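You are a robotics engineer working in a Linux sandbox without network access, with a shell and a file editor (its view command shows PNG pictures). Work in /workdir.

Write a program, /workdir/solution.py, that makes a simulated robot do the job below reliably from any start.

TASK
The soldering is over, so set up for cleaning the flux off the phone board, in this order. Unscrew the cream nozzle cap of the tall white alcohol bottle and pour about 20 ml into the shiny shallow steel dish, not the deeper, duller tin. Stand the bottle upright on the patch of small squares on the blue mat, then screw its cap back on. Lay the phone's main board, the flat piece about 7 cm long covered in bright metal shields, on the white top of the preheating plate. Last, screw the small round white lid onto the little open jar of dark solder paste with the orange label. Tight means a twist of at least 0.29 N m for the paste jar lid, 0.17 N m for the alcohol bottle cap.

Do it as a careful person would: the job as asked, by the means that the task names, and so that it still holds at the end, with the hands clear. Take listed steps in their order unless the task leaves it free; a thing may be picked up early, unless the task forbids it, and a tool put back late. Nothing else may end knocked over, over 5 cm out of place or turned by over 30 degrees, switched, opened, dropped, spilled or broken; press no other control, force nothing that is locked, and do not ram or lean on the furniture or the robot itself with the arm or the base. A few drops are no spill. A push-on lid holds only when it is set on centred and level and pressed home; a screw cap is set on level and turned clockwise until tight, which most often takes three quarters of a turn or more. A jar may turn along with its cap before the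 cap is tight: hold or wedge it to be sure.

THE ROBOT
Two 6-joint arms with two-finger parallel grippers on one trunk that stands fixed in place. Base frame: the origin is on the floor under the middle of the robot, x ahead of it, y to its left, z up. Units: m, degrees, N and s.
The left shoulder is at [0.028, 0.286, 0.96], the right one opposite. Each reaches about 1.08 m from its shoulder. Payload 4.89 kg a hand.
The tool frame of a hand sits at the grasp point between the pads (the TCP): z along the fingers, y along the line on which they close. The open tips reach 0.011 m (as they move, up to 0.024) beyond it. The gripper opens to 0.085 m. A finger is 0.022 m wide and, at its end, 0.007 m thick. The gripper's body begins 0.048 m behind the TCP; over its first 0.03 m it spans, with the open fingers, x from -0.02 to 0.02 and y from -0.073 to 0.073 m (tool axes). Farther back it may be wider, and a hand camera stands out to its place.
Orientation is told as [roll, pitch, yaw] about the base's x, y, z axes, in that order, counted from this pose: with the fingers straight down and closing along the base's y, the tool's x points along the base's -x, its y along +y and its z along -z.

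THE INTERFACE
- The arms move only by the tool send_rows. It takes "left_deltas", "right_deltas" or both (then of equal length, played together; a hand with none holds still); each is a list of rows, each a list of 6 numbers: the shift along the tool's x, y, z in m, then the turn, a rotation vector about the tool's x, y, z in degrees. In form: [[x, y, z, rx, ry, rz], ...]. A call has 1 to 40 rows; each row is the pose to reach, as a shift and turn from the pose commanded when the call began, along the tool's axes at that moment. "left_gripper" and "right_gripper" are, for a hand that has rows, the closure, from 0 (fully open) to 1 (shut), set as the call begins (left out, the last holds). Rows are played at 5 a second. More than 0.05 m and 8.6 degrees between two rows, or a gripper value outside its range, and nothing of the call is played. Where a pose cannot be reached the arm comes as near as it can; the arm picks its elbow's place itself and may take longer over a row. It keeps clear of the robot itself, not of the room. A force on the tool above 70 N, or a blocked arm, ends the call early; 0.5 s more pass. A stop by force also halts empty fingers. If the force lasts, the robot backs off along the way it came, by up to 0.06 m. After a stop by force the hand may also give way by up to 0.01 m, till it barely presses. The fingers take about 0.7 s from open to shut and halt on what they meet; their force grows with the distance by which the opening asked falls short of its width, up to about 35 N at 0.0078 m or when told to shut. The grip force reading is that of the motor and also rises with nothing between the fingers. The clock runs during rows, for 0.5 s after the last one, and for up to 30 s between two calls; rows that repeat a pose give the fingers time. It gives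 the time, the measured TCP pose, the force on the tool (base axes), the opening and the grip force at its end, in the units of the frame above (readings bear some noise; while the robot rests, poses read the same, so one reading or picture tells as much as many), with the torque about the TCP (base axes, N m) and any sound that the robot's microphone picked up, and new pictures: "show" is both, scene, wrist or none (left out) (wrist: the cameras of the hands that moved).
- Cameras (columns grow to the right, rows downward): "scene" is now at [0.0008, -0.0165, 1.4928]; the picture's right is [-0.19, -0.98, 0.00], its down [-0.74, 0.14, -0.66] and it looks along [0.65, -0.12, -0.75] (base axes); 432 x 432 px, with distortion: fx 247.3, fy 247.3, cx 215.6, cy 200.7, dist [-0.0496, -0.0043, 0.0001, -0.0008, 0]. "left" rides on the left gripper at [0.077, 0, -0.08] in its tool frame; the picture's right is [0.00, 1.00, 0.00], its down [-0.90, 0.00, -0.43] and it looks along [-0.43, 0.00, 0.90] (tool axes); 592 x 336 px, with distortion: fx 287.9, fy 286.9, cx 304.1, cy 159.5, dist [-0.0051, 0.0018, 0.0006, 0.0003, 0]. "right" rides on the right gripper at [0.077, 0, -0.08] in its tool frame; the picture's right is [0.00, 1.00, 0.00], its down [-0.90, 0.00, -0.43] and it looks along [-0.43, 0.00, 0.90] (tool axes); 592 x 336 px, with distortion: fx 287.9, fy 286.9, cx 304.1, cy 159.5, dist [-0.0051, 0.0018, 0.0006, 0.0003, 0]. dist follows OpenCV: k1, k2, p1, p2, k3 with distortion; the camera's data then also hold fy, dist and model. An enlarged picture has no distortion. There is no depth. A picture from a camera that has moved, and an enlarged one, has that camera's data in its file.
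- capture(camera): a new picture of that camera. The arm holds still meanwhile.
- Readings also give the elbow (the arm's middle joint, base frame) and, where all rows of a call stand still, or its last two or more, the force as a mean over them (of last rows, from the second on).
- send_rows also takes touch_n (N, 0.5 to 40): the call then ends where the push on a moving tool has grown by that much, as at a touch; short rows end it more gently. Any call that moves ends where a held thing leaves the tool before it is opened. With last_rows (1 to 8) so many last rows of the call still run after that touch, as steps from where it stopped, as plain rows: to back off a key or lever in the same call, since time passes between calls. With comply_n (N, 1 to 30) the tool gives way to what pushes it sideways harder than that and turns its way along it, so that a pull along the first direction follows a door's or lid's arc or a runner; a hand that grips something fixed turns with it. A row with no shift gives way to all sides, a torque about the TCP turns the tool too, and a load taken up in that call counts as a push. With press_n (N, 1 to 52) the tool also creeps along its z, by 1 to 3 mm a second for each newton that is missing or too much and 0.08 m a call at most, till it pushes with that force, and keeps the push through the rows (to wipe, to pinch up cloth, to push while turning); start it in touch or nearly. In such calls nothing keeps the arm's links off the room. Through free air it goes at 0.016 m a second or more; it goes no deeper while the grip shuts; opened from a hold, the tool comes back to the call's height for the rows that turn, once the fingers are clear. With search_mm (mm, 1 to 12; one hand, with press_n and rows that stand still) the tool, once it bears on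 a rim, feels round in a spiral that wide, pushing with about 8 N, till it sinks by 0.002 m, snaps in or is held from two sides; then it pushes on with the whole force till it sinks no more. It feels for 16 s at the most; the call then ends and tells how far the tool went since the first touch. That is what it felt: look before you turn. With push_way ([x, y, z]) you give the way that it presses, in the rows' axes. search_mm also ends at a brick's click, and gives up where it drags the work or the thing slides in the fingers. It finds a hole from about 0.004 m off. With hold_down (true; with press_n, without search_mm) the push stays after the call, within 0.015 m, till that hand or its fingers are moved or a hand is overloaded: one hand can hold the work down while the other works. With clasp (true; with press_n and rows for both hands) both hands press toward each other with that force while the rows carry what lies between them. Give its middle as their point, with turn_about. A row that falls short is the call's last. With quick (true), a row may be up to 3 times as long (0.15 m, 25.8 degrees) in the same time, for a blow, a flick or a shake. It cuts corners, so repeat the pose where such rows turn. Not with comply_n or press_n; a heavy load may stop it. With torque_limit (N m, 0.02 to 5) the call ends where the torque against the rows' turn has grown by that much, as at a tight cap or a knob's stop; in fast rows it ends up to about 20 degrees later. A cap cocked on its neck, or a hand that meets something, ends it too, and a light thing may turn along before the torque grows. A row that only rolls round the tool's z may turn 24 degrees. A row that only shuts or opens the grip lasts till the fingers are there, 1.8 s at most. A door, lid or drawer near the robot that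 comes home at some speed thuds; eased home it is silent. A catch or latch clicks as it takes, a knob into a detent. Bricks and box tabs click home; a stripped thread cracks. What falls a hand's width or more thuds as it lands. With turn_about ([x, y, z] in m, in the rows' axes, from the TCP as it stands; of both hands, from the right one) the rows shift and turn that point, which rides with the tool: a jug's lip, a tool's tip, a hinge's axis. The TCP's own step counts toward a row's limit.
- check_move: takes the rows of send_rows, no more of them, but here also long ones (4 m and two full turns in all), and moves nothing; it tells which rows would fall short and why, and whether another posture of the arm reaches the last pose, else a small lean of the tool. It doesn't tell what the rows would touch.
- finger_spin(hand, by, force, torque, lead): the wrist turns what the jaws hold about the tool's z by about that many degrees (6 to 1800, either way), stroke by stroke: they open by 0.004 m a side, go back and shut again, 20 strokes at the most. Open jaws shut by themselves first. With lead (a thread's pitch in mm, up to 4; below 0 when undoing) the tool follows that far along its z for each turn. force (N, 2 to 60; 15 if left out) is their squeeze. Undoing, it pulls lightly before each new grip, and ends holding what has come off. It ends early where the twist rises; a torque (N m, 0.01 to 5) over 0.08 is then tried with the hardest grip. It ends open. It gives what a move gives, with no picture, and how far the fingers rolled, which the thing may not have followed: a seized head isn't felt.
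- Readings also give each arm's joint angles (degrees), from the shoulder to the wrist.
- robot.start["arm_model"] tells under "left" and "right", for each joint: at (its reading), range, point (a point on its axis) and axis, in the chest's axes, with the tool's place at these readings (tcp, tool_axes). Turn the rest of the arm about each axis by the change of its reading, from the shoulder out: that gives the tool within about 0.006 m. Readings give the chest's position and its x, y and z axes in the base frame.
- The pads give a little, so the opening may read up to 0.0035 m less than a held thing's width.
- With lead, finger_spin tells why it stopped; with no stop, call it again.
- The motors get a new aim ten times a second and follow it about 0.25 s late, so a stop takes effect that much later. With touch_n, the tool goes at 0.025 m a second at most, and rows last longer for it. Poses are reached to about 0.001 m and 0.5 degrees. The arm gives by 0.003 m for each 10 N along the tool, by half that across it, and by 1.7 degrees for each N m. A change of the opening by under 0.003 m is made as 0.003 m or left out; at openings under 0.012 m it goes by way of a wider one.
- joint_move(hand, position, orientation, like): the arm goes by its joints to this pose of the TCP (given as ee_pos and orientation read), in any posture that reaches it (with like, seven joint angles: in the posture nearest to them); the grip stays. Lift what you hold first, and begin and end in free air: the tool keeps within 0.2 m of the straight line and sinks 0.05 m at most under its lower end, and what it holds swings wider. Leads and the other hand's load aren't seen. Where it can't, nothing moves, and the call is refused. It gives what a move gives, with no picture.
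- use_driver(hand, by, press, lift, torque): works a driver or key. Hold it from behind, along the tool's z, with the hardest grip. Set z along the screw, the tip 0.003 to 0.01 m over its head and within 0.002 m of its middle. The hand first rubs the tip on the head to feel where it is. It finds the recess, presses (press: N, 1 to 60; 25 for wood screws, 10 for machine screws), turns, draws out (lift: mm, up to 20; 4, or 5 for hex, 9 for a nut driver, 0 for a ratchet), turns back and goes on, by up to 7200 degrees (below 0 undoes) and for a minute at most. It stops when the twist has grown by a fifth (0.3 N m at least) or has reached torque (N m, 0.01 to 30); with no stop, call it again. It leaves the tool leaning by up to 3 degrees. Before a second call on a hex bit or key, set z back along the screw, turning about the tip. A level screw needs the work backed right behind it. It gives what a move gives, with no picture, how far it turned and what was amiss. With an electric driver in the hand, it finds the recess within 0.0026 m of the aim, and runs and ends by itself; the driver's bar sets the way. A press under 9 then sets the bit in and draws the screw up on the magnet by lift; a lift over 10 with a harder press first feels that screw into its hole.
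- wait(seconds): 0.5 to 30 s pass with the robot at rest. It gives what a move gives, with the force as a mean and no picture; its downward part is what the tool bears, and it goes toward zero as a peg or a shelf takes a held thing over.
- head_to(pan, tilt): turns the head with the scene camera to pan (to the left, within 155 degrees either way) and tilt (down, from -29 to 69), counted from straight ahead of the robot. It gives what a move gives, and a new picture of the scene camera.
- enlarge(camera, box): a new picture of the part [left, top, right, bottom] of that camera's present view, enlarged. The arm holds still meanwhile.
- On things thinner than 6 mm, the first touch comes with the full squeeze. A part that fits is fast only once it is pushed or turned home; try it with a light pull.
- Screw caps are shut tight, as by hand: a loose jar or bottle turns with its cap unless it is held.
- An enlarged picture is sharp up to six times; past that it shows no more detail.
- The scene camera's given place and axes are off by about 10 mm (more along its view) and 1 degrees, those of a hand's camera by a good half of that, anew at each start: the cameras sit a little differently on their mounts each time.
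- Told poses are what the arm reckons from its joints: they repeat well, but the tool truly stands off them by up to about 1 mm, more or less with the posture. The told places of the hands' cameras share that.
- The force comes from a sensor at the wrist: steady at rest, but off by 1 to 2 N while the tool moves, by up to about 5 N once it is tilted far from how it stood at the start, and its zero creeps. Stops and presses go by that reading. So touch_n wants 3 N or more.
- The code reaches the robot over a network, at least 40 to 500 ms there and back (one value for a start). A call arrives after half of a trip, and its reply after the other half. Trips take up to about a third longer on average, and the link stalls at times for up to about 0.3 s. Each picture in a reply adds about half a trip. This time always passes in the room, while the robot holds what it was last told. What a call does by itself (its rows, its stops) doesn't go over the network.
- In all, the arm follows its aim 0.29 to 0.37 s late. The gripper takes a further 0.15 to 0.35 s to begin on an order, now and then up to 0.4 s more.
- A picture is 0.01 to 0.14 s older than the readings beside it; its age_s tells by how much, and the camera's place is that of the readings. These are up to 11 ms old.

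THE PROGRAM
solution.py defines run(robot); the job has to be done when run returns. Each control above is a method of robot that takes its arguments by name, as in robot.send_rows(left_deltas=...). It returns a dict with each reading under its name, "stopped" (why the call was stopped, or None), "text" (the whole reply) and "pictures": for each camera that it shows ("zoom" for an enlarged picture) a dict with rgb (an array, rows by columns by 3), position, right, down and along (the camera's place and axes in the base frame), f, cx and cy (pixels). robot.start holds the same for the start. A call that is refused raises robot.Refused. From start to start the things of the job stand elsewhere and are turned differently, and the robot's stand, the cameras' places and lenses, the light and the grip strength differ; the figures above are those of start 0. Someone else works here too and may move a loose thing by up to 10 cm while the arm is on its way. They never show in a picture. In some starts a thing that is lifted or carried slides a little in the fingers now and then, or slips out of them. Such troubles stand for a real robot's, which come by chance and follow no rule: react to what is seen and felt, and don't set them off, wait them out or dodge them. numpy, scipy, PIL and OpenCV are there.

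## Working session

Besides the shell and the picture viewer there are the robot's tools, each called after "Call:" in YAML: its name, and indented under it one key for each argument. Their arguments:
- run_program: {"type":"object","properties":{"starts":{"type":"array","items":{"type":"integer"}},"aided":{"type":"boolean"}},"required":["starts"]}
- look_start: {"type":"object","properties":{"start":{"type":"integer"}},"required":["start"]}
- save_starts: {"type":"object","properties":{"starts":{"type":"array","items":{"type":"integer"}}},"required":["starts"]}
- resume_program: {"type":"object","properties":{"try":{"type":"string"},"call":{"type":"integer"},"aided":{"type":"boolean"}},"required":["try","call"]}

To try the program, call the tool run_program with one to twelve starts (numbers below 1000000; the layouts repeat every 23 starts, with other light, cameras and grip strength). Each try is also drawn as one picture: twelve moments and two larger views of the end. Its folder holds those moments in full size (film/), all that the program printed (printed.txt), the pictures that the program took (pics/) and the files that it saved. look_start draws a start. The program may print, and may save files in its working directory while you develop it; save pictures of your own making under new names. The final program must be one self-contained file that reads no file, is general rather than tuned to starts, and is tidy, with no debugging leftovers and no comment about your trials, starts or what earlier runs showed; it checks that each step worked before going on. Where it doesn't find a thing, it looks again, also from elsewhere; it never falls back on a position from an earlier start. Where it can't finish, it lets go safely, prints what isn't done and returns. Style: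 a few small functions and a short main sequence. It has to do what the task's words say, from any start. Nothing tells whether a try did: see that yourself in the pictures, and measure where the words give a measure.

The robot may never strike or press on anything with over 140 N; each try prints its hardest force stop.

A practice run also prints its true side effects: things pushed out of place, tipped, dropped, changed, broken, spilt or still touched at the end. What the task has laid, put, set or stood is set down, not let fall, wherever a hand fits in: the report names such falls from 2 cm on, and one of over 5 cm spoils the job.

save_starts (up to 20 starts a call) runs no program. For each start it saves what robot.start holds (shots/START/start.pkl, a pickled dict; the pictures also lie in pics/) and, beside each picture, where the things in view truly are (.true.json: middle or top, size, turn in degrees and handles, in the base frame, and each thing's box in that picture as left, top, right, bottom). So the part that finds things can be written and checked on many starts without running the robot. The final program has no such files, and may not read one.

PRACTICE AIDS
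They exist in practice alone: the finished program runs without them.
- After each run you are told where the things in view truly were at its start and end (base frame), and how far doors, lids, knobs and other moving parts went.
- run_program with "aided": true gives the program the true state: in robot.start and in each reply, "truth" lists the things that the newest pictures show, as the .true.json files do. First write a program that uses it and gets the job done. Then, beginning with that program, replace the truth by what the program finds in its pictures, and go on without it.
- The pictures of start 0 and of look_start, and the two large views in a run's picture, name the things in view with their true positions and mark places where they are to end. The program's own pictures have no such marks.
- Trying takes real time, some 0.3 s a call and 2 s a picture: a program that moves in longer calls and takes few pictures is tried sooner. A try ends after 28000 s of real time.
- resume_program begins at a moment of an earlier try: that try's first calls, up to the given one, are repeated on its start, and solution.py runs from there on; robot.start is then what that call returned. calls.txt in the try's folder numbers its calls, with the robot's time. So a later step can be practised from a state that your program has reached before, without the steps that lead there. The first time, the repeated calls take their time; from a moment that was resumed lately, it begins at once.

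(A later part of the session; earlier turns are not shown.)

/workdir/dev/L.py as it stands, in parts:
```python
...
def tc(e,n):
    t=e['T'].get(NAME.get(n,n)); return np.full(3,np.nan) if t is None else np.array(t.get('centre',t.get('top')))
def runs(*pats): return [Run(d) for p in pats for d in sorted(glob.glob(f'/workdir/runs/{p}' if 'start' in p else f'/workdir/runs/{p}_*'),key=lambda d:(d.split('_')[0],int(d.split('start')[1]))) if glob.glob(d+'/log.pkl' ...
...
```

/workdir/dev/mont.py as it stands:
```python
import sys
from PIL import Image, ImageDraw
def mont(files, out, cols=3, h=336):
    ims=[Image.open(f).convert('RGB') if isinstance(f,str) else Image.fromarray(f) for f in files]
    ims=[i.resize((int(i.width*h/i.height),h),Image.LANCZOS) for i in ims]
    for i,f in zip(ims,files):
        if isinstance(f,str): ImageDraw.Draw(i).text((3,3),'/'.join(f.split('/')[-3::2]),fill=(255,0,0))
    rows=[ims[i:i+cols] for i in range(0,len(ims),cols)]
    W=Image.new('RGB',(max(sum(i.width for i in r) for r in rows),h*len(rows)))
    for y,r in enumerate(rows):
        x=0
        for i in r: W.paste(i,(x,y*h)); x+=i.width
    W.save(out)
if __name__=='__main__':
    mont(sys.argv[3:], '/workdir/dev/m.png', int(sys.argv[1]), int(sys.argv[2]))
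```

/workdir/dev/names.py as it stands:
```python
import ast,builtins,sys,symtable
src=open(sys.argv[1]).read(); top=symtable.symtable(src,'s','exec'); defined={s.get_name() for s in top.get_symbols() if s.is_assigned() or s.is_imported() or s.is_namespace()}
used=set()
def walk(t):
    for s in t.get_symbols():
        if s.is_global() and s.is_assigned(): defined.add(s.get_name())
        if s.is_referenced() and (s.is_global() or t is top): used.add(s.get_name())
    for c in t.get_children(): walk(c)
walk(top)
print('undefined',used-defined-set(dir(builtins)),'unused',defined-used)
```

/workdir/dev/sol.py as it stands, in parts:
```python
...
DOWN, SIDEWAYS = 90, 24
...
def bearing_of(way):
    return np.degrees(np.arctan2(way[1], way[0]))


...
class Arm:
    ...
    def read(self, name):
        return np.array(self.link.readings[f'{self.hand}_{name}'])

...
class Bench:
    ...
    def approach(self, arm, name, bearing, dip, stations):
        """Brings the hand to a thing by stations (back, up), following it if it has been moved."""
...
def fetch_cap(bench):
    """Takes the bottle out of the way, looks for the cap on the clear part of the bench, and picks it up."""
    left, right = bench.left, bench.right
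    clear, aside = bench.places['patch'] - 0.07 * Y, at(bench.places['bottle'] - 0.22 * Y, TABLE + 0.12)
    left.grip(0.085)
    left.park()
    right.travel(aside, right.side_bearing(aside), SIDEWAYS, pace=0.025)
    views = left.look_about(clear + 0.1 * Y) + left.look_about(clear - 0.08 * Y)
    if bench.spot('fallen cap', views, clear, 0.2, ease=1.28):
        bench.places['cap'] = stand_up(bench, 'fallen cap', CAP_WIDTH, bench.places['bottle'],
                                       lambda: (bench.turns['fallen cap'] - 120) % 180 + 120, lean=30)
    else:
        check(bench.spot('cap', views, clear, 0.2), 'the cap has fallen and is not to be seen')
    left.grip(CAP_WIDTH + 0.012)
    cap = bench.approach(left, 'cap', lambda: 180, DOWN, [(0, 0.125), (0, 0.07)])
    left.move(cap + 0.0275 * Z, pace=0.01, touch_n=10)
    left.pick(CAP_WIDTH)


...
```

```bash
cd /workdir/dev && python - <<'E'
from L import *
r=runs('047_start142')[0]
for n in (116,197,205): print(n, tc(r.calls[n],'dish')*1000, tc(r.calls[n],'cap')*1000)
E
python L.py 047_start142 122 128 cap 2>&1 | cut -c1-200; python L.py 047_start142 162 170 cap 2>&1 | cut -c1-200; cat x11.py
```

```text
116 [518. -38. 764.] [554. 120. 762.]
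197 [518. -38. 764.] [526.   9. 770.]
205 [520. -31. 764.] [528.  16. 770.]
047_start142
122 t215 pour:745 look l [562.1 127. 832.8] [0.2 0.2 40.5] F[-0.6 0.3 0.2] Tz 0.03 w42.9/0.1 
       cap [554. 120. 762.] -68.0 111
122 ? fallen cap span 0.008 err [8.2 7.1] turn 222 score 0.98 cpu 0.0
123 t217 pour:745 l [562.2 127. 833.] [0.2 0.2 41.5] F[-0.2 0.4 0.2] Tz 0.02 w42.9/0.0 
124 t220 pour:745 l [561.8 126.8 778.5] [0.2 0.2 41.5] F[-0.4 0.5 0.1] Tz 0.02 w42.9/0.0 {tn: 10} 
125 t222 pour:745 l [561.8 126.8 778.4] [0.2 0.2 41.5] F[-0.3 0.2 0.2] Tz 0.0 w24.4/12.3 {left: 0.77} 
126 t224 pour:745 l [562. 126.7 855.2] [-0.1 0. 41.5] F[-0.8 -0.3 0.1] Tz -0.03 w19.6/0.1 STOP 5 (left
127 t225 pour:745 r [618.3 -265. 870.] [ 0.6 65.9 -123.2] F[-2.9 -3.4 1.5] Tz -0.01 w38.1/31.8 
128 t227 pour:745 l [562. 126.6 855.2] [0. 0.1 41.5] F[-0.5 -0.3 -0.2] Tz -0.02 w85.1/0.1 {left: 0.0} 
047_start142
162 t280 pour:745 look l [577.9 132.8 833.2] [0.2 0.2 31.7] F[0.1 -0.3 0.4] Tz 0.01 w42.9/0.1 
       cap [569. 127. 762.] -69.0 111
162 ? fallen cap span 0.008 err [8.6 6.2] turn 212 score 0.97 cpu 0.0
163 t282 pour:745 l [577.9 132.9 833.3] [0.2 0.2 32.2] F[0. -0.2 0.4] Tz 0.02 w42.9/0.0 
164 t284 pour:745 l [577.6 133. 778.6] [0.2 0.2 32.2] F[-0.2 0. 0.2] Tz 0.02 w42.9/0.0 {tn: 10} 
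165 t286 pour:745 l [577.6 133. 778.7] [0.2 0.2 32.2] F[0. -0.2 0.3] Tz 0.01 w24.4/15.0 {left: 0.77} 
166 t289 pour:745 l [577.1 133.3 930.2] [0.2 0.2 32.2] F[-0.4 0.1 -0.3] Tz -0.01 w24.4/14.4 
167 t290 pour:745 l [601.7 30.8 930.4] [0.1 -0.1 56.6] F[-0.6 -0.1 0.2] Tz 0.0 w19.6/0.0 STOP 5 (left
168 t291 pour:745 r [618.3 -264.9 869.9] [ 0.4 65.9 -123.3] F[-2.5 -3.7 2.] Tz 0.03 w38.1/31.5 
169 t293 pour:745 l [601.8 30.7 930.4] [0.1 -0.1 56.6] F[-0.6 -0.2 -0.1] Tz -0.01 w85.1/0.0 {left: 0.0} 
170 t294 pour:745 l [601.6 30.7 949.9] [0.1 -0.1 56.6] F[-0.3 -0.6 -0.6] Tz 0.0 w85.1/0.1 

# practice of the recoveries: the harness itself drops the cap and lays the jar on its side
def _topple(bench):
    left, patch = bench.left, bench.places['patch']
    here = left.place
    bench.right.withdraw(); bench.right.park()
    spot = max(patch + [[-0.085, 0.04, 0], [0.06, 0.04, 0]], key=partial(apart, bench.places['bottle']))
    left.lift_to(.95); left.travel(spot + .06 * Z, left.side_bearing(spot), 28); left.touch_down(MAT + .035); left.grip(.05)
    bench.places['fallen jar'], bench.turns['fallen jar'] = spot, left.bearing - 180
    k = _rng.choice([0, 90 if spot[0] < patch[0] else 0, 180])
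    jar = bench.approach(left, 'fallen jar', lambda: (bench.turns['fallen jar'] + k) % 360, DOWN, [(0, .17), (0, .07)])
    left.grip(.06); left.travel(jar + .026 * Z); left.grip(.025); left.lift_to(.93)
    for _ in range(99):
        goal = at(here, MAT) + 0.03 * heading(_rng.uniform(0, 360))
        if apart(goal, bench.places['bottle']) > .06 and goal[0] > patch[0] - .115: break
    bench.places['fallen jar'] = goal
    left.travel(goal + .04 * Z, np.clip(off_bottle(bench, 'fallen jar') + _rng.uniform(-40, 40), 20, 300))
    left.grip(.05); left.lift_to(.92); left.move(at(here, .92))
    print('toppled', _Proxy.n, np.round((goal - bench.places['bottle'])[:2] * 1000), end='; ')
_hold, _stand, _regain = hold_jar, stand_jar, regain
_done = set()
def hold_jar(bench):
    if 'a' not in _done and bench.left.holds(): _done.add('a'); _topple(bench)
    _hold(bench)
def stand_jar(bench):
    if 'b' not in _done: _done.add('b'); _topple(bench)
    _stand(bench)
def regain(bench):
    if 'c' not in _done:
        _done.add('c'); left = bench.left
        p = bench.places['patch']; left.travel(max(p + [[-.05, -.02, .08], [.05, -.02, .08]], key=partial(apart, bench.places['jar'])), _rng.uniform(100, 280), _rng.choice([90, 55, 50])); left.grip(.04)
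    _regain(bench)
_run0 = _run
def _run(robot):
    global _rng
    _rng = np.random.default_rng(int(abs(robot.start['left_ee_pos'][0]) * 1e4))
    _run0(robot)
```

```bash
cd /workdir/dev && python - <<'E'
s=open('sol.py').read()
a="""    cap = bench.approach(left, 'cap', lambda: 180, DOWN, [(0, 0.125), (0, 0.07)])
"""
b="""    beside_dish = (bearing_of(bench.places['dish'] - bench.places['cap']) - 120) % 180 + 120
    cap = bench.approach(left, 'cap', lambda: beside_dish, DOWN, [(0, 0.125), (0, 0.07)])
"""
assert s.count(a)==1
open('sol.py','w').write(s.replace(a,b))
E
python names.py sol.py; awk 'length>120' sol.py | wc -l; cp sol.py sol_048.py; cp sol.py ../solution.py; grep -n -i "truth\|open(\|pickle\|imwrite" ../solution.py
```

```text
undefined set() unused {'run'}
0
```

Call:
run_program:
  starts: [184,185,186,187,188,189,190,191,192,193,194,195]

```text
start 184: the program ran to its end; ended at 627 s after 381 calls; force stops 0; side effects: none; picture: runs/048_start184/film.png
truly, at the start (base frame, m): alcohol bottle middle [0.468, -0.113, 0.803], turned 81.0 degrees; steel dipping dish middle [0.625, -0.109, 0.764], turned -157.0 degrees; mat screw grid top [0.549, 0.074, 0.753], turned -90.0 degrees; phone main board middle [0.57, -0.258, 0.751], turned -22.0 degrees; preheating plate top top [0.805, -0.16, 0.829], turned -90.0 degrees; solder paste jar middle [0.532, 0.082, 0.768], turned -82.0 degrees; preheating plate switch middle [0.717, -0.24, 0.775], turned to -0.0 degrees (shut 0.0, open 44.0); scrap tin middle [0.655, -0.26, 0.768], turned -90.0 degrees; scrap shield middle [0.655, -0.274, 0.755], turned 0.0 degrees; scrap shield middle [0.667, -0.253, 0.755], turned 120.0 degrees; scrap shield middle [0.643, -0.253,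 0.755], turned -120.0 degrees; plate temperature dial middle [0.72, -0.184, 0.779], turned to 0.0 degrees (shut 0.0, open 270.0); preheating plate middle [0.804, -0.16, 0.789], turned -90.0 degrees; paste jar lid middle [0.52, 0.14, 0.757], turned -90.0 degrees; phone battery middle [0.567, 0.22, 0.76], turned -91.0 degrees; marker pen middle [0.653, 0.172, 0.757], turned -1.0 degrees
truly, at the end (base frame, m): alcohol bottle middle [0.606, 0.059, 0.806], turned 83.0 degrees; steel dipping dish middle [0.625, -0.109, 0.764], turned -157.0 degrees; mat screw grid top [0.549, 0.074, 0.753], turned -90.0 degrees; phone main board middle [0.802, -0.162, 0.83], turned 90.0 degrees; preheating plate top top [0.805, -0.16, 0.829], turned -90.0 degrees; solder paste jar middle [0.531, 0.082, 0.768], turned -85.0 degrees; crumpled tissue middle [0.55, 0.39, 0.76]; toothbrush middle [0.475, 0.367, 0.758], turned 129.0 degrees; flux syringe middle [0.512, 0.278, 0.762], turned 118.0 degrees; charging board middle [0.577, 0.314, 0.754], turned -90.0 degrees; grey screwdriver middle [0.479, 0.293, 0.761], turned 125.0 degrees; flux syringe cap middle [0.479, 0.26, 0.762], turned 118.0 degrees; flex cable middle [0.583, 0.289, 0.755], turned -90.0 degrees; board holder middle [0.51, 0.523, 0.769], turned -64.0 degrees; coin motor middle [0.616, 0.305, 0.754], turned -90.0 degrees; black screwdriver middle [0.594, 0.534, 0.768], turned -174.0 degrees
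truly, parts that move: preheating plate switch turns from 0 (shut) to 44 (open) degrees: -0 at the start, -0 to -0 on the way, -0 at the end; plate temperature dial turns from 0 (shut) to 270 (open) degrees: 0 at the start, 0 to 0 on the way, 0 at the end; tweezers arm turns from 0 (shut) to 3 (open) degrees: -0 at the start, -0 to -0 on the way, -0 at the end
Poured about 19 ml.
Tightened the cap to 0.30 N m.
Tightened the lid to 0.42 N m.
The bench is set up.

start 185: the program ran to its end; ended at 600 s after 355 calls; force stops 0; side effects: none; picture: runs/048_start185/film.png
truly, at the start (base frame, m): alcohol bottle middle [0.499, -0.096, 0.803], turned 145.0 degrees; steel dipping dish middle [0.618, -0.066, 0.764], turned 57.0 degrees; mat screw grid top [0.549, 0.124, 0.753], turned -90.0 degrees; phone main board middle [0.548, -0.175, 0.751], turned -141.0 degrees; preheating plate top top [0.805, -0.11, 0.829], turned -90.0 degrees; solder paste jar middle [0.427, 0.158, 0.769], turned 32.0 degrees; alcohol bottle cap middle [0.499, -0.096, 0.865], turned 145.0 degrees; scrap tin middle [0.655, -0.21, 0.768], turned -90.0 degrees; preheating plate switch middle [0.717, -0.19, 0.775], turned to -0.0 degrees (shut 0.0, open 44.0); scrap shield middle [0.643, -0.203, 0.755], turned -120.0 degrees; scrap shield middle [0.655, -0.224, 0.755], turned 0.0 degrees; scrap shield middle [0.667, -0.203, 0.755], turned 120.0 degrees; plate temperature dial middle [0.72, -0.134, 0.779], turned to 0.0 degrees (shut 0.0, open 270.0); solder mask vial middle [0.672, 0.358, 0.759], turned 1.0 degrees; marker pen cap middle [0.653, 0.272, 0.757], turned -1.0 degrees; boot lead middle [0.669, 0.358, 0.759], turned -91.0 degrees
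truly, at the end (base frame, m): alcohol bottle middle [0.589, 0.105, 0.806], turned 156.0 degrees; steel dipping dish middle [0.618, -0.066, 0.764], turned 57.0 degrees; mat screw grid top [0.549, 0.124, 0.753], turned -90.0 degrees; phone main board middle [0.805, -0.113, 0.83], turned 91.0 degrees; preheating plate top top [0.805, -0.11, 0.829], turned -90.0 degrees; solder paste jar middle [0.426, 0.158, 0.769], turned 37.0 degrees; flux syringe middle [0.512, 0.328, 0.762], turned 118.0 degrees; used wick piece middle [0.501, 0.386, 0.753], turned -90.0 degrees; crumpled tissue middle [0.55, 0.44, 0.76]; toothbrush middle [0.475, 0.417, 0.758], turned 129.0 degrees; steel spatula middle [0.558, 0.407, 0.755], turned 128.0 degrees; grey screwdriver middle [0.479, 0.343, 0.761], turned 125.0 degrees; flux syringe cap middle [0.479, 0.31, 0.762], turned 118.0 degrees; charging board middle [0.577, 0.364, 0.754], turned -90.0 degrees; green film scrap middle [0.587, 0.394, 0.753], turned -90.0 degrees; flex cable middle [0.583, 0.339, 0.755], turned -90.0 degrees
truly, parts that move: preheating plate switch turns from 0 (shut) to 44 (open) degrees: -0 at the start, -0 to -0 on the way, -0 at the end; plate temperature dial turns from 0 (shut) to 270 (open) degrees: 0 at the start, 0 to 0 on the way, 0 at the end; tweezers arm turns from 0 (shut) to 3 (open) degrees: -0 at the start, -0 to -0 on the way, -0 at the end; focus knob turns from -300 (shut) to 300 (open) degrees: -0.2 at the start, -0.2 to -0.2 on the way, -0.2 at the end
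Poured about 21 ml.
Tightened the cap to 0.28 N m.
Tightened the lid to 0.50 N m.
The bench is set up.

start 186: the program ran to its end; ended at 632 s after 368 calls; force stops 0; side effects: none; picture: runs/048_start186/film.png
truly, at the start (base frame, m): alcohol bottle middle [0.453, -0.032, 0.803], turned 75.0 degrees; steel dipping dish middle [0.646, -0.078, 0.764], turned 130.0 degrees; mat screw grid top [0.549, 0.124, 0.753], turned -90.0 degrees; phone main board middle [0.575, 0.013, 0.751], turned 175.0 degrees; preheating plate top top [0.805, -0.11, 0.829], turned -90.0 degrees; solder paste jar middle [0.459, 0.108, 0.768], turned 164.0 degrees; solder mask vial middle [0.672, 0.358, 0.759], turned 1.0 degrees; solder mask vial cap middle [0.672, 0.368, 0.759], turned 1.0 degrees; boot lead middle [0.669, 0.358, 0.759], turned -91.0 degrees; proximity sensor middle [0.634, 0.337, 0.754], turned -90.0 degrees; vibration motor middle [0.631, 0.307, 0.754], turned -90.0 degrees; coin motor middle [0.616, 0.355, 0.754], turned -90.0 degrees; marker pen cap middle [0.653, 0.272, 0.757], turned -1.0 degrees; rear camera middle [0.615, 0.375, 0.755], turned -90.0 degrees; dark sim tray middle [0.602, 0.385, 0.756], turned -90.0 degrees; flex cable middle [0.583, 0.339, 0.755], turned -90.0 degrees
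truly, at the end (base frame, m): alcohol bottle middle [0.613, 0.108, 0.806], turned 76.0 degrees; steel dipping dish middle [0.646, -0.078, 0.764], turned 130.0 degrees; mat screw grid top [0.549, 0.124, 0.753], turned -90.0 degrees; phone main board middle [0.805, -0.109, 0.83], turned 90.0 degrees; preheating plate top top [0.805, -0.11, 0.829], turned -90.0 degrees; solder paste jar middle [0.458, 0.108, 0.768], turned 148.0 degrees; flux syringe middle [0.512, 0.328, 0.762], turned 118.0 degrees; crumpled tissue middle [0.55, 0.44, 0.76]; toothbrush middle [0.475, 0.417, 0.758], turned 129.0 degrees; grey screwdriver middle [0.479, 0.343, 0.761], turned 125.0 degrees; flux syringe cap middle [0.479, 0.31, 0.762], turned 118.0 degrees; charging board middle [0.577, 0.364, 0.754], turned -90.0 degrees; flex cable middle [0.583, 0.339, 0.755], turned -90.0 degrees; dark sim tray middle [0.602, 0.385, 0.756], turned -90.0 degrees; earpiece speaker middle [0.504, 0.298, 0.754], turned -89.0 degrees; rear camera middle [0.615, 0.375, 0.755], turned -90.0 degrees
truly, parts that move: plate temperature dial turns from 0 (shut) to 270 (open) degrees: 0 at the start, 0 to 0 on the way, 0 at the end; preheating plate switch turns from 0 (shut) to 44 (open) degrees: -0 at the start, -0 to -0 on the way, -0 at the end; tweezers arm turns from 0 (shut) to 3 (open) degrees: -0 at the start, -0 to -0 on the way, -0 at the end; focus knob turns from -300 (shut) to 300 (open) degrees: -0.2 at the start, -0.2 to -0.2 on the way, -0.2 at the end
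Poured about 19 ml.
Tightened the cap to 0.31 N m.
Tightened the lid to 0.46 N m.
The bench is set up.

start 187: the program ran to its end; ended at 613 s after 367 calls; force stops 0; side effects: none; picture: runs/048_start187/film.png
truly, at the start (base frame, m): alcohol bottle middle [0.635, -0.011, 0.803], turned 0.0 degrees; steel dipping dish middle [0.629, 0.08, 0.764], turned -127.0 degrees; mat screw grid top [0.549, 0.174, 0.753], turned -90.0 degrees; phone main board middle [0.475, -0.062, 0.751], turned 124.0 degrees; preheating plate top top [0.805, -0.06, 0.829], turned -90.0 degrees; solder paste jar middle [0.425, 0.165, 0.769], turned 52.0 degrees; alcohol bottle cap middle [0.635, -0.011, 0.865], turned 0.0 degrees; scrap tin middle [0.655, -0.16, 0.768], turned -90.0 degrees; paste jar lid middle [0.52, 0.24, 0.757], turned -90.0 degrees; scrap shield middle [0.655, -0.174, 0.755], turned 0.0 degrees; phone battery middle [0.567, 0.32, 0.76], turned -91.0 degrees; scrap shield middle [0.643, -0.153, 0.755], turned -120.0 degrees; opened phone middle [0.579, 0.318, 0.757], turned -91.0 degrees; marker pen middle [0.653, 0.272, 0.757], turned -1.0 degrees; scrap shield middle [0.667, -0.153, 0.755], turned 120.0 degrees; preheating plate switch middle [0.717, -0.14, 0.775], turned to -0.0 degrees (shut 0.0, open 44.0)
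truly, at the end (base frame, m): alcohol bottle middle [0.592, 0.158, 0.806], turned 19.0 degrees; steel dipping dish middle [0.629, 0.08, 0.764], turned -127.0 degrees; mat screw grid top [0.549, 0.174, 0.753], turned -90.0 degrees; phone main board middle [0.802, -0.058, 0.83], turned 91.0 degrees; preheating plate top top [0.805, -0.06, 0.829], turned -90.0 degrees; solder paste jar middle [0.429, 0.166, 0.769], turned 34.0 degrees; flux syringe middle [0.512, 0.378, 0.762], turned 118.0 degrees; flux syringe cap middle [0.479, 0.36, 0.762], turned 118.0 degrees; grey screwdriver middle [0.479, 0.393, 0.761], turned 125.0 degrees; earpiece speaker middle [0.504, 0.348, 0.754], turned -89.0 degrees; phone battery middle [0.567, 0.32, 0.76], turned -91.0 degrees; flex cable middle [0.583, 0.389, 0.755], turned -90.0 degrees; charging board middle [0.577, 0.414, 0.754], turned -90.0 degrees; alcohol bottle cap middle [0.592, 0.158, 0.868], turned 110.0 degrees; steel spatula middle [0.558, 0.457, 0.755], turned 128.0 degrees; opened phone middle [0.579, 0.318, 0.757], turned -91.0 degrees
truly, parts that move: preheating plate switch turns from 0 (shut) to 44 (open) degrees: -0 at the start, -0 to -0 on the way, -0 at the end; plate temperature dial turns from 0 (shut) to 270 (open) degrees: 0 at the start, 0 to 0 on the way, 0 at the end; tweezers arm turns from 0 (shut) to 3 (open) degrees: -0 at the start, -0 to -0 on the way, -0 at the end
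Poured about 19 ml.
Tightened the cap to 0.30 N m.
Tightened the lid to 0.49 N m.
The bench is set up.

start 188: the program ran to its end; ended at 799 s after 379 calls; force stops 0; side effects: none; picture: runs/048_start188/film.png
truly, at the start (base frame, m): alcohol bottle middle [0.618, -0.045, 0.803], turned -49.0 degrees; steel dipping dish middle [0.518, -0.038, 0.764], turned -166.0 degrees; mat screw grid top [0.599, 0.124, 0.753], turned -90.0 degrees; phone main board middle [0.607, -0.112, 0.751], turned -17.0 degrees; preheating plate top top [0.855, -0.11, 0.829], turned -90.0 degrees; solder paste jar middle [0.662, 0.127, 0.768], turned 52.0 degrees; alcohol bottle cap middle [0.618, -0.045, 0.865], turned -49.0 degrees; scrap tin middle [0.705, -0.21, 0.768], turned -90.0 degrees; scrap shield middle [0.693, -0.203, 0.755], turned -120.0 degrees; scrap shield middle [0.705, -0.224, 0.755], turned 0.0 degrees; flux syringe cap middle [0.529, 0.31, 0.762], turned 118.0 degrees; scrap shield middle [0.717, -0.203, 0.755], turned 120.0 degrees; flux syringe middle [0.562, 0.328, 0.762], turned 118.0 degrees; grey screwdriver middle [0.529, 0.343, 0.761], turned 125.0 degrees; earpiece speaker middle [0.554, 0.298, 0.754], turned -89.0 degrees; plastic pry pick middle [0.545, 0.25, 0.753], turned -90.0 degrees
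truly, at the end (base frame, m): alcohol bottle middle [0.545, 0.109, 0.806], turned -35.0 degrees; steel dipping dish middle [0.518, -0.038, 0.764], turned -166.0 degrees; mat screw grid top [0.599, 0.124, 0.753], turned -90.0 degrees; phone main board middle [0.843, -0.109, 0.83], turned 91.0 degrees; preheating plate top top [0.855, -0.11, 0.829], turned -90.0 degrees; solder paste jar middle [0.662, 0.127, 0.768], turned 45.0 degrees; grey screwdriver middle [0.529, 0.343, 0.761], turned 125.0 degrees; toothbrush middle [0.525, 0.417, 0.758], turned 129.0 degrees; flux syringe middle [0.562, 0.328, 0.762], turned 118.0 degrees; flux syringe cap middle [0.529, 0.31, 0.762], turned 118.0 degrees; crumpled tissue middle [0.6, 0.44, 0.76]; earpiece speaker middle [0.554, 0.298, 0.754], turned -89.0 degrees; charging board middle [0.627, 0.364, 0.754], turned -90.0 degrees; flex cable middle [0.633, 0.339, 0.755], turned -90.0 degrees; stencil case middle [0.512, 0.25, 0.754], turned -90.0 degrees; plastic pry pick middle [0.545, 0.25, 0.753], turned -90.0 degrees
truly, parts that move: plate temperature dial turns from 0 (shut) to 270 (open) degrees: 0 at the start, 0 to 0 on the way, 0 at the end; tweezers arm turns from 0 (shut) to 3 (open) degrees: -0 at the start, -0 to -0 on the way, -0 at the end; preheating plate switch turns from 0 (shut) to 44 (open) degrees: -0 at the start, -0 to -0 on the way, -0 at the end
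Poured about 19 ml.
Tightened the cap to 0.28 N m.
Tightened the lid to 0.44 N m.
The bench is set up.

start 189: the program ran to its end; ended at 616 s after 380 calls; force stops 0; side effects: none; picture: runs/048_start189/film.png
truly, at the start (base frame, m): alcohol bottle middle [0.433, -0.089, 0.803], turned -21.0 degrees; steel dipping dish middle [0.611, -0.041, 0.764], turned -105.0 degrees; mat screw grid top [0.549, 0.124, 0.753], turned -90.0 degrees; phone main board middle [0.489, -0.151, 0.751], turned -43.0 degrees; preheating plate top top [0.805, -0.11, 0.829], turned -90.0 degrees; solder paste jar middle [0.592, 0.14, 0.768], turned 8.0 degrees; alcohol bottle cap middle [0.433, -0.089, 0.865], turned -21.0 degrees; scrap tin middle [0.655, -0.21, 0.768], turned -90.0 degrees; scrap shield middle [0.655, -0.224, 0.755], turned 0.0 degrees; scrap shield middle [0.643, -0.203, 0.755], turned -120.0 degrees; tweezers arm middle [0.677, 0.261, 0.757], turned to -0.0 degrees (shut 0.0, open 3.0); marker pen cap middle [0.653, 0.272, 0.757], turned -1.0 degrees; solder mask vial middle [0.672, 0.358, 0.759], turned 1.0 degrees; purple screwdriver middle [0.671, 0.253, 0.757], turned 2.0 degrees; boot lead middle [0.669, 0.358, 0.759], turned -91.0 degrees; solder mask vial cap middle [0.672, 0.368, 0.759], turned 1.0 degrees
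truly, at the end (base frame, m): alcohol bottle middle [0.49, 0.106, 0.806], turned -20.0 degrees; steel dipping dish middle [0.611, -0.041, 0.764], turned -105.0 degrees; mat screw grid top [0.549, 0.124, 0.753], turned -90.0 degrees; phone main board middle [0.801, -0.109, 0.83], turned 91.0 degrees; preheating plate top top [0.805, -0.11, 0.829], turned -90.0 degrees; solder paste jar middle [0.593, 0.141, 0.768], turned 7.0 degrees; flux syringe middle [0.512, 0.328, 0.762], turned 118.0 degrees; crumpled tissue middle [0.55, 0.44, 0.76]; toothbrush middle [0.475, 0.417, 0.758], turned 129.0 degrees; grey screwdriver middle [0.479, 0.343, 0.761], turned 125.0 degrees; flux syringe cap middle [0.479, 0.31, 0.762], turned 118.0 degrees; charging board middle [0.577, 0.364, 0.754], turned -90.0 degrees; flex cable middle [0.583, 0.339, 0.755], turned -90.0 degrees; earpiece speaker middle [0.504, 0.298, 0.754], turned -89.0 degrees; phone battery middle [0.567, 0.27, 0.76], turned -91.0 degrees; opened phone middle [0.579, 0.268, 0.757], turned -91.0 degrees
truly, parts that move: tweezers arm turns from 0 (shut) to 3 (open) degrees: -0 at the start, -0 to -0 on the way, -0 at the end; plate temperature dial turns from 0 (shut) to 270 (open) degrees: 0 at the start, 0 to 0 on the way, 0 at the end; preheating plate switch turns from 0 (shut) to 44 (open) degrees: -0 at the start, -0 to -0 on the way, -0 at the end
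Poured about 19 ml.
Tightened the cap to 0.28 N m.
Tightened the lid to 0.42 N m.
The bench is set up.

start 190: the program ran to its end; ended at 728 s after 369 calls; force stops 0; side effects: none; picture: runs/048_start190/film.png
truly, at the start (base frame, m): alcohol bottle middle [0.53, 0.085, 0.803], turned 5.0 degrees; steel dipping dish middle [0.639, 0.078, 0.764], turned -107.0 degrees; mat screw grid top [0.549, 0.174, 0.753], turned -90.0 degrees; phone main board middle [0.589, -0.022, 0.751], turned 110.0 degrees; preheating plate top top [0.805, -0.06, 0.829], turned -90.0 degrees; solder paste jar middle [0.537, 0.187, 0.768], turned -155.0 degrees; flex cable middle [0.583, 0.389, 0.755], turned -90.0 degrees; coin motor middle [0.616, 0.405, 0.754], turned -90.0 degrees; dark sim tray middle [0.602, 0.435, 0.756], turned -90.0 degrees; rear camera middle [0.615, 0.425, 0.755], turned -90.0 degrees; charging board middle [0.577, 0.414, 0.754], turned -90.0 degrees; proximity sensor middle [0.634, 0.387, 0.754], turned -90.0 degrees; flux syringe middle [0.512, 0.378, 0.762], turned 118.0 degrees; vibration motor middle [0.631, 0.357, 0.754], turned -90.0 degrees; phone battery middle [0.567, 0.32, 0.76], turned -91.0 degrees; solder mask vial middle [0.672, 0.408, 0.759], turned 1.0 degrees
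truly, at the end (base frame, m): alcohol bottle middle [0.608, 0.156, 0.806], turned 16.0 degrees; steel dipping dish middle [0.639, 0.078, 0.764], turned -107.0 degrees; mat screw grid top [0.549, 0.174, 0.753], turned -90.0 degrees; phone main board middle [0.799, -0.063, 0.83], turned 90.0 degrees; preheating plate top top [0.805, -0.06, 0.829], turned -90.0 degrees; solder paste jar middle [0.537, 0.187, 0.768], turned 176.0 degrees; flux syringe middle [0.512, 0.378, 0.762], turned 118.0 degrees; grey screwdriver middle [0.479, 0.393, 0.761], turned 125.0 degrees; earpiece speaker middle [0.504, 0.348, 0.754], turned -89.0 degrees; phone battery middle [0.567, 0.32, 0.76], turned -91.0 degrees; flex cable middle [0.583, 0.389, 0.755], turned -90.0 degrees; charging board middle [0.577, 0.414, 0.754], turned -90.0 degrees; opened phone middle [0.579, 0.318, 0.757], turned -91.0 degrees; toothbrush middle [0.475, 0.467, 0.758], turned 129.0 degrees; plastic pry pick middle [0.495, 0.3, 0.753], turned -90.0 degrees; alcohol bottle cap middle [0.608, 0.156, 0.868], turned 107.0 degrees
truly, parts that move: plate temperature dial turns from 0 (shut) to 270 (open) degrees: 0 at the start, 0 to 0 on the way, 0 at the end; preheating plate switch turns from 0 (shut) to 44 (open) degrees: -0 at the start, -0 to -0 on the way, -0 at the end; tweezers arm turns from 0 (shut) to 3 (open) degrees: -0 at the start, -0 to -0 on the way, -0 at the end
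Poured about 18 ml.
Tightened the cap to 0.29 N m.
Tightened the lid to 0.43 N m.
The bench is set up.

start 191: the program ran to its end; ended at 615 s after 357 calls; force stops 0; side effects: none; picture: runs/048_start191/film.png
truly, at the start (base frame, m): alcohol bottle middle [0.427, 0.012, 0.803], turned 141.0 degrees; steel dipping dish middle [0.589, -0.084, 0.764], turned -170.0 degrees; mat screw grid top [0.499, 0.124, 0.753], turned -90.0 degrees; phone main board middle [0.515, -0.165, 0.751], turned 127.0 degrees; preheating plate top top [0.755, -0.11, 0.829], turned -90.0 degrees; solder paste jar middle [0.439, 0.128, 0.768], turned -176.0 degrees; tweezers arm middle [0.627, 0.261, 0.757], turned to -0.0 degrees (shut 0.0, open 3.0); iron stand middle [0.685, 0.215, 0.772], turned -90.0 degrees; purple screwdriver middle [0.621, 0.253, 0.757], turned 2.0 degrees; marker pen cap middle [0.603, 0.272, 0.757], turned -1.0 degrees; solder mask vial middle [0.622, 0.358, 0.759], turned 1.0 degrees; marker pen middle [0.603, 0.222, 0.757], turned -1.0 degrees; soldering station plug middle [0.825, 0.35, 0.792], turned -90.0 degrees; boot lead middle [0.619, 0.358, 0.759], turned -91.0 degrees; vibration motor middle [0.581, 0.307, 0.754], turned -90.0 degrees; solder mask vial cap middle [0.622, 0.368, 0.759], turned 1.0 degrees
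truly, at the end (base frame, m): alcohol bottle middle [0.55, 0.11, 0.806], turned 143.0 degrees; steel dipping dish middle [0.589, -0.084, 0.764], turned -170.0 degrees; mat screw grid top [0.499, 0.124, 0.753], turned -90.0 degrees; phone main board middle [0.746, -0.109, 0.83], turned 91.0 degrees; preheating plate top top [0.755, -0.11, 0.829], turned -90.0 degrees; solder paste jar middle [0.438, 0.127, 0.768], turned 178.0 degrees; charging board middle [0.527, 0.364, 0.754], turned -90.0 degrees; steel spatula middle [0.508, 0.407, 0.755], turned 128.0 degrees; crumpled tissue middle [0.5, 0.44, 0.76]; flux syringe middle [0.462, 0.328, 0.762], turned 118.0 degrees; rear camera middle [0.565, 0.375, 0.755], turned -90.0 degrees; flex cable middle [0.533, 0.339, 0.755], turned -90.0 degrees; coin motor middle [0.566, 0.355, 0.754], turned -90.0 degrees; proximity sensor middle [0.584, 0.337, 0.754], turned -90.0 degrees; solder mask vial cap middle [0.622, 0.368, 0.759], turned 1.0 degrees; toothbrush middle [0.425, 0.417, 0.758], turned 129.0 degrees
truly, parts that move: tweezers arm turns from 0 (shut) to 3 (open) degrees: -0 at the start, -0 to -0 on the way, -0 at the end; plate temperature dial turns from 0 (shut) to 270 (open) degrees: 0 at the start, 0 to 0 on the way, 0 at the end; preheating plate switch turns from 0 (shut) to 44 (open) degrees: -0 at the start, -0 to -0 on the way, -0 at the end
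Poured about 18 ml.
Tightened the cap to 0.29 N m.
Tightened the lid to 0.51 N m.
The bench is set up.

start 192: the program ran to its end; ended at 627 s after 363 calls; force stops 0; side effects: none; picture: runs/048_start192/film.png
truly, at the start (base frame, m): alcohol bottle middle [0.465, -0.048, 0.803], turned 159.0 degrees; steel dipping dish middle [0.548, -0.143, 0.764], turned -130.0 degrees; mat screw grid top [0.549, 0.174, 0.753], turned -90.0 degrees; phone main board middle [0.426, -0.119, 0.751], turned 132.0 degrees; preheating plate top top [0.805, -0.06, 0.829], turned -90.0 degrees; solder paste jar middle [0.44, 0.156, 0.768], turned 5.0 degrees; paste jar lid middle [0.52, 0.24, 0.757], turned -90.0 degrees; marker pen middle [0.653, 0.272, 0.757], turned -1.0 degrees; phone battery middle [0.567, 0.32, 0.76], turned -91.0 degrees; opened phone middle [0.579, 0.318, 0.757], turned -91.0 degrees; marker pen cap middle [0.653, 0.322, 0.757], turned -1.0 degrees; purple screwdriver middle [0.671, 0.303, 0.757], turned 2.0 degrees; tweezers arm middle [0.677, 0.311, 0.757], turned to -0.0 degrees (shut 0.0, open 3.0); plastic pry pick middle [0.495, 0.3, 0.753], turned -90.0 degrees; tweezers middle [0.677, 0.318, 0.754], turned -177.0 degrees; iron stand middle [0.735, 0.265, 0.772], turned -90.0 degrees
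truly, at the end (base frame, m): alcohol bottle middle [0.597, 0.158, 0.806], turned 169.0 degrees; steel dipping dish middle [0.548, -0.143, 0.764], turned -130.0 degrees; mat screw grid top [0.549, 0.174, 0.753], turned -90.0 degrees; phone main board middle [0.8, -0.062, 0.83], turned 90.0 degrees; preheating plate top top [0.805, -0.06, 0.829], turned -90.0 degrees; solder paste jar middle [0.437, 0.155, 0.768], turned -8.0 degrees; flux syringe middle [0.512, 0.378, 0.762], turned 118.0 degrees; flux syringe cap middle [0.479, 0.36, 0.762], turned 118.0 degrees; grey screwdriver middle [0.479, 0.393, 0.761], turned 125.0 degrees; earpiece speaker middle [0.504, 0.348, 0.754], turned -89.0 degrees; phone battery middle [0.567, 0.32, 0.76], turned -91.0 degrees; flex cable middle [0.583, 0.389, 0.755], turned -90.0 degrees; alcohol bottle cap middle [0.597, 0.158, 0.868], turned -97.0 degrees; charging board middle [0.577, 0.414, 0.754], turned -90.0 degrees; opened phone middle [0.579, 0.318, 0.757], turned -91.0 degrees; plastic pry pick middle [0.495, 0.3, 0.753], turned -90.0 degrees
truly, parts that move: tweezers arm turns from 0 (shut) to 3 (open) degrees: -0 at the start, -0 to -0 on the way, -0 at the end; plate temperature dial turns from 0 (shut) to 270 (open) degrees: 0 at the start, 0 to 0 on the way, 0 at the end; preheating plate switch turns from 0 (shut) to 44 (open) degrees: -0 at the start, -0 to -0 on the way, -0 at the end
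Poured about 21 ml.
Tightened the cap to 0.30 N m.
Tightened the lid to 0.44 N m.
The bench is set up.

start 193: the program ran to its end; ended at 733 s after 378 calls; force stops 0; side effects: none; picture: runs/048_start193/film.png
truly, at the start (base frame, m): alcohol bottle middle [0.538, 0.07, 0.803], turned -177.0 degrees; steel dipping dish middle [0.565, -0.062, 0.764], turned 170.0 degrees; mat screw grid top [0.549, 0.174, 0.753], turned -90.0 degrees; phone main board middle [0.47, -0.06, 0.751], turned -44.0 degrees; preheating plate top top [0.805, -0.06, 0.829], turned -90.0 degrees; solder paste jar middle [0.455, 0.146, 0.768], turned 55.0 degrees; flex cable middle [0.583, 0.389, 0.755], turned -90.0 degrees; phone battery middle [0.567, 0.32, 0.76], turned -91.0 degrees; vibration motor middle [0.631, 0.357, 0.754], turned -90.0 degrees; coin motor middle [0.616, 0.405, 0.754], turned -90.0 degrees; proximity sensor middle [0.634, 0.387, 0.754], turned -90.0 degrees; opened phone middle [0.579, 0.318, 0.757], turned -91.0 degrees; rear camera middle [0.615, 0.425, 0.755], turned -90.0 degrees; marker pen cap middle [0.653, 0.322, 0.757], turned -1.0 degrees; dark sim tray middle [0.602, 0.435, 0.756], turned -90.0 degrees; flux syringe middle [0.512, 0.378, 0.762], turned 118.0 degrees
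truly, at the end (base frame, m): alcohol bottle middle [0.594, 0.157, 0.806], turned -171.0 degrees; steel dipping dish middle [0.565, -0.062, 0.764], turned 170.0 degrees; mat screw grid top [0.549, 0.174, 0.753], turned -90.0 degrees; phone main board middle [0.801, -0.062, 0.83], turned 90.0 degrees; preheating plate top top [0.805, -0.06, 0.829], turned -90.0 degrees; solder paste jar middle [0.454, 0.145, 0.768], turned 49.0 degrees; flux syringe middle [0.512, 0.378, 0.762], turned 118.0 degrees; flux syringe cap middle [0.479, 0.36, 0.762], turned 118.0 degrees; grey screwdriver middle [0.479, 0.393, 0.761], turned 125.0 degrees; earpiece speaker middle [0.504, 0.348, 0.754], turned -89.0 degrees; phone battery middle [0.567, 0.32, 0.76], turned -91.0 degrees; flex cable middle [0.583, 0.389, 0.755], turned -90.0 degrees; charging board middle [0.577, 0.414, 0.754], turned -90.0 degrees; alcohol bottle cap middle [0.594, 0.157, 0.868], turned -74.0 degrees; opened phone middle [0.579, 0.318, 0.757], turned -91.0 degrees; toothbrush middle [0.475, 0.467, 0.758], turned 129.0 degrees
truly, parts that move: plate temperature dial turns from 0 (shut) to 270 (open) degrees: 0 at the start, 0 to 0 on the way, 0 at the end; preheating plate switch turns from 0 (shut) to 44 (open) degrees: -0 at the start, -0 to -0 on the way, -0 at the end; tweezers arm turns from 0 (shut) to 3 (open) degrees: -0 at the start, -0 to -0 on the way, -0 at the end
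Poured about 20 ml.
Tightened the cap to 0.29 N m.
Tightened the lid to 0.49 N m.
The bench is set up.

start 194: the program ran to its end; ended at 832 s after 382 calls; force stops 0; side effects: none; picture: runs/048_start194/film.png
truly, at the start (base frame, m): alcohol bottle middle [0.38, -0.072, 0.803], turned 25.0 degrees; steel dipping dish middle [0.563, -0.102, 0.764], turned -120.0 degrees; mat screw grid top [0.499, 0.074, 0.753], turned -90.0 degrees; phone main board middle [0.514, -0.246, 0.751], turned -146.0 degrees; preheating plate top top [0.755, -0.16, 0.829], turned -90.0 degrees; solder paste jar middle [0.55, 0.094, 0.768], turned -33.0 degrees; scrap tin middle [0.605, -0.26, 0.768], turned -90.0 degrees; preheating plate switch middle [0.667, -0.24, 0.775], turned to -0.0 degrees (shut 0.0, open 44.0); scrap shield middle [0.605, -0.274, 0.755], turned 0.0 degrees; scrap shield middle [0.593, -0.253, 0.755], turned -120.0 degrees; scrap shield middle [0.617, -0.253, 0.755], turned 120.0 degrees; plate temperature dial middle [0.67, -0.184, 0.779], turned to 0.0 degrees (shut 0.0, open 270.0); marker pen middle [0.603, 0.172, 0.757], turned -1.0 degrees; iron stand middle [0.685, 0.165, 0.772], turned -90.0 degrees; tweezers arm middle [0.627, 0.211, 0.757], turned to -0.0 degrees (shut 0.0, open 3.0); marker pen cap middle [0.603, 0.222, 0.757], turned -1.0 degrees
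truly, at the end (base frame, m): alcohol bottle middle [0.44, 0.054, 0.806], turned 14.0 degrees; steel dipping dish middle [0.563, -0.102, 0.764], turned -120.0 degrees; mat screw grid top [0.499, 0.074, 0.753], turned -90.0 degrees; phone main board middle [0.752, -0.161, 0.83], turned 91.0 degrees; preheating plate top top [0.755, -0.16, 0.829], turned -90.0 degrees; solder paste jar middle [0.55, 0.094, 0.768], turned -47.0 degrees; focus knob middle [0.561, 0.624, 0.965], turned to -0.2 degrees (shut -300.0, open 300.0); crumpled tissue middle [0.5, 0.39, 0.76]; toothbrush middle [0.425, 0.367, 0.758], turned 129.0 degrees; flex cable middle [0.533, 0.289, 0.755], turned -90.0 degrees; flux syringe middle [0.462, 0.278, 0.762], turned 118.0 degrees; steel pry card middle [0.596, 0.435, 0.753], turned -89.0 degrees; black screwdriver middle [0.544, 0.534, 0.768], turned -174.0 degrees; proximity sensor middle [0.584, 0.287, 0.754], turned -90.0 degrees; pry card sleeve middle [0.636, 0.431, 0.758], turned -90.0 degrees; scrap tin middle [0.605, -0.26, 0.768], turned -90.0 degrees
truly, parts that move: preheating plate switch turns from 0 (shut) to 44 (open) degrees: -0 at the start, -0 to -0 on the way, -0 at the end; plate temperature dial turns from 0 (shut) to 270 (open) degrees: 0 at the start, 0 to 0 on the way, 0 at the end; tweezers arm turns from 0 (shut) to 3 (open) degrees: -0 at the start, -0 to -0 on the way, -0 at the end; focus knob turns from -300 (shut) to 300 (open) degrees: -0.2 at the start, -0.2 to -0.2 on the way, -0.2 at the end
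Poured about 18 ml.
Tightened the cap to 0.32 N m.
Tightened the lid to 0.41 N m.
The bench is set up.

start 195: the program ran to its end; ended at 528 s after 309 calls; force stops 0; side effects: main board was dropped, not set down; phone main board was let fall 12 cm into its place; picture: runs/048_start195/film.png
truly, at the start (base frame, m): alcohol bottle middle [0.498, -0.178, 0.803], turned 121.0 degrees; steel dipping dish middle [0.66, -0.07, 0.764], turned 79.0 degrees; mat screw grid top [0.549, 0.124, 0.753], turned -90.0 degrees; phone main board middle [0.572, -0.192, 0.751], turned 62.0 degrees; preheating plate top top [0.805, -0.11, 0.829], turned -90.0 degrees; solder paste jar middle [0.426, 0.127, 0.769], turned 35.0 degrees; paste jar lid middle [0.52, 0.19, 0.757], turned -90.0 degrees; alcohol bottle cap middle [0.498, -0.178, 0.865], turned 121.0 degrees; phone battery middle [0.567, 0.27, 0.76], turned -91.0 degrees; plastic pry pick middle [0.495, 0.25, 0.753], turned -90.0 degrees; opened phone middle [0.579, 0.268, 0.757], turned -91.0 degrees; scrap tin middle [0.655, -0.21, 0.768], turned -90.0 degrees; scrap shield middle [0.655, -0.224, 0.755], turned 0.0 degrees; stencil case middle [0.462, 0.25, 0.754], turned -90.0 degrees; preheating plate switch middle [0.717, -0.19, 0.775], turned to -0.0 degrees (shut 0.0, open 44.0); marker pen middle [0.653, 0.222, 0.757], turned -1.0 degrees
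truly, at the end (base frame, m): alcohol bottle middle [0.593, 0.11, 0.806], turned 141.0 degrees; steel dipping dish middle [0.66, -0.07, 0.764], turned 79.0 degrees; mat screw grid top [0.549, 0.124, 0.753], turned -90.0 degrees; phone main board middle [0.69, -0.145, 0.751], turned -15.0 degrees; preheating plate top top [0.805, -0.11, 0.829], turned -90.0 degrees; solder paste jar middle [0.426, 0.127, 0.769], turned 35.0 degrees; flux syringe middle [0.512, 0.328, 0.762], turned 118.0 degrees; grey screwdriver middle [0.479, 0.343, 0.761], turned 125.0 degrees; toothbrush middle [0.475, 0.417, 0.758], turned 129.0 degrees; crumpled tissue middle [0.55, 0.44, 0.76]; flex cable middle [0.583, 0.339, 0.755], turned -90.0 degrees; phone battery middle [0.567, 0.27, 0.76], turned -91.0 degrees; opened phone middle [0.579, 0.268, 0.757], turned -91.0 degrees; plastic pry pick middle [0.495, 0.25, 0.753], turned -90.0 degrees; focus knob middle [0.611, 0.674, 0.965], turned to -0.2 degrees (shut -300.0, open 300.0); stencil case middle [0.462, 0.25, 0.754], turned -90.0 degrees
truly, parts that move: preheating plate switch turns from 0 (shut) to 44 (open) degrees: -0 at the start, -0 to -0 on the way, -0 at the end; plate temperature dial turns from 0 (shut) to 270 (open) degrees: 0 at the start, 0 to 0 on the way, 0 at the end; tweezers arm turns from 0 (shut) to 3 (open) degrees: -0 at the start, -0 to -0 on the way, -0 at the end; focus knob turns from -300 (shut) to 300 (open) degrees: -0.2 at the start, -0.2 to -0.2 on the way, -0.2 at the end; zoom knob turns from 0 (shut) to 270 (open) degrees: 0 at the start, 0 to 0 on the way, 0 at the end
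Poured about 20 ml.
Tightened the cap to 0.29 N m.
Stopped: the board is not to be seen. Not done: lay board, start lid, hold jar, tighten lid, stand jar
```

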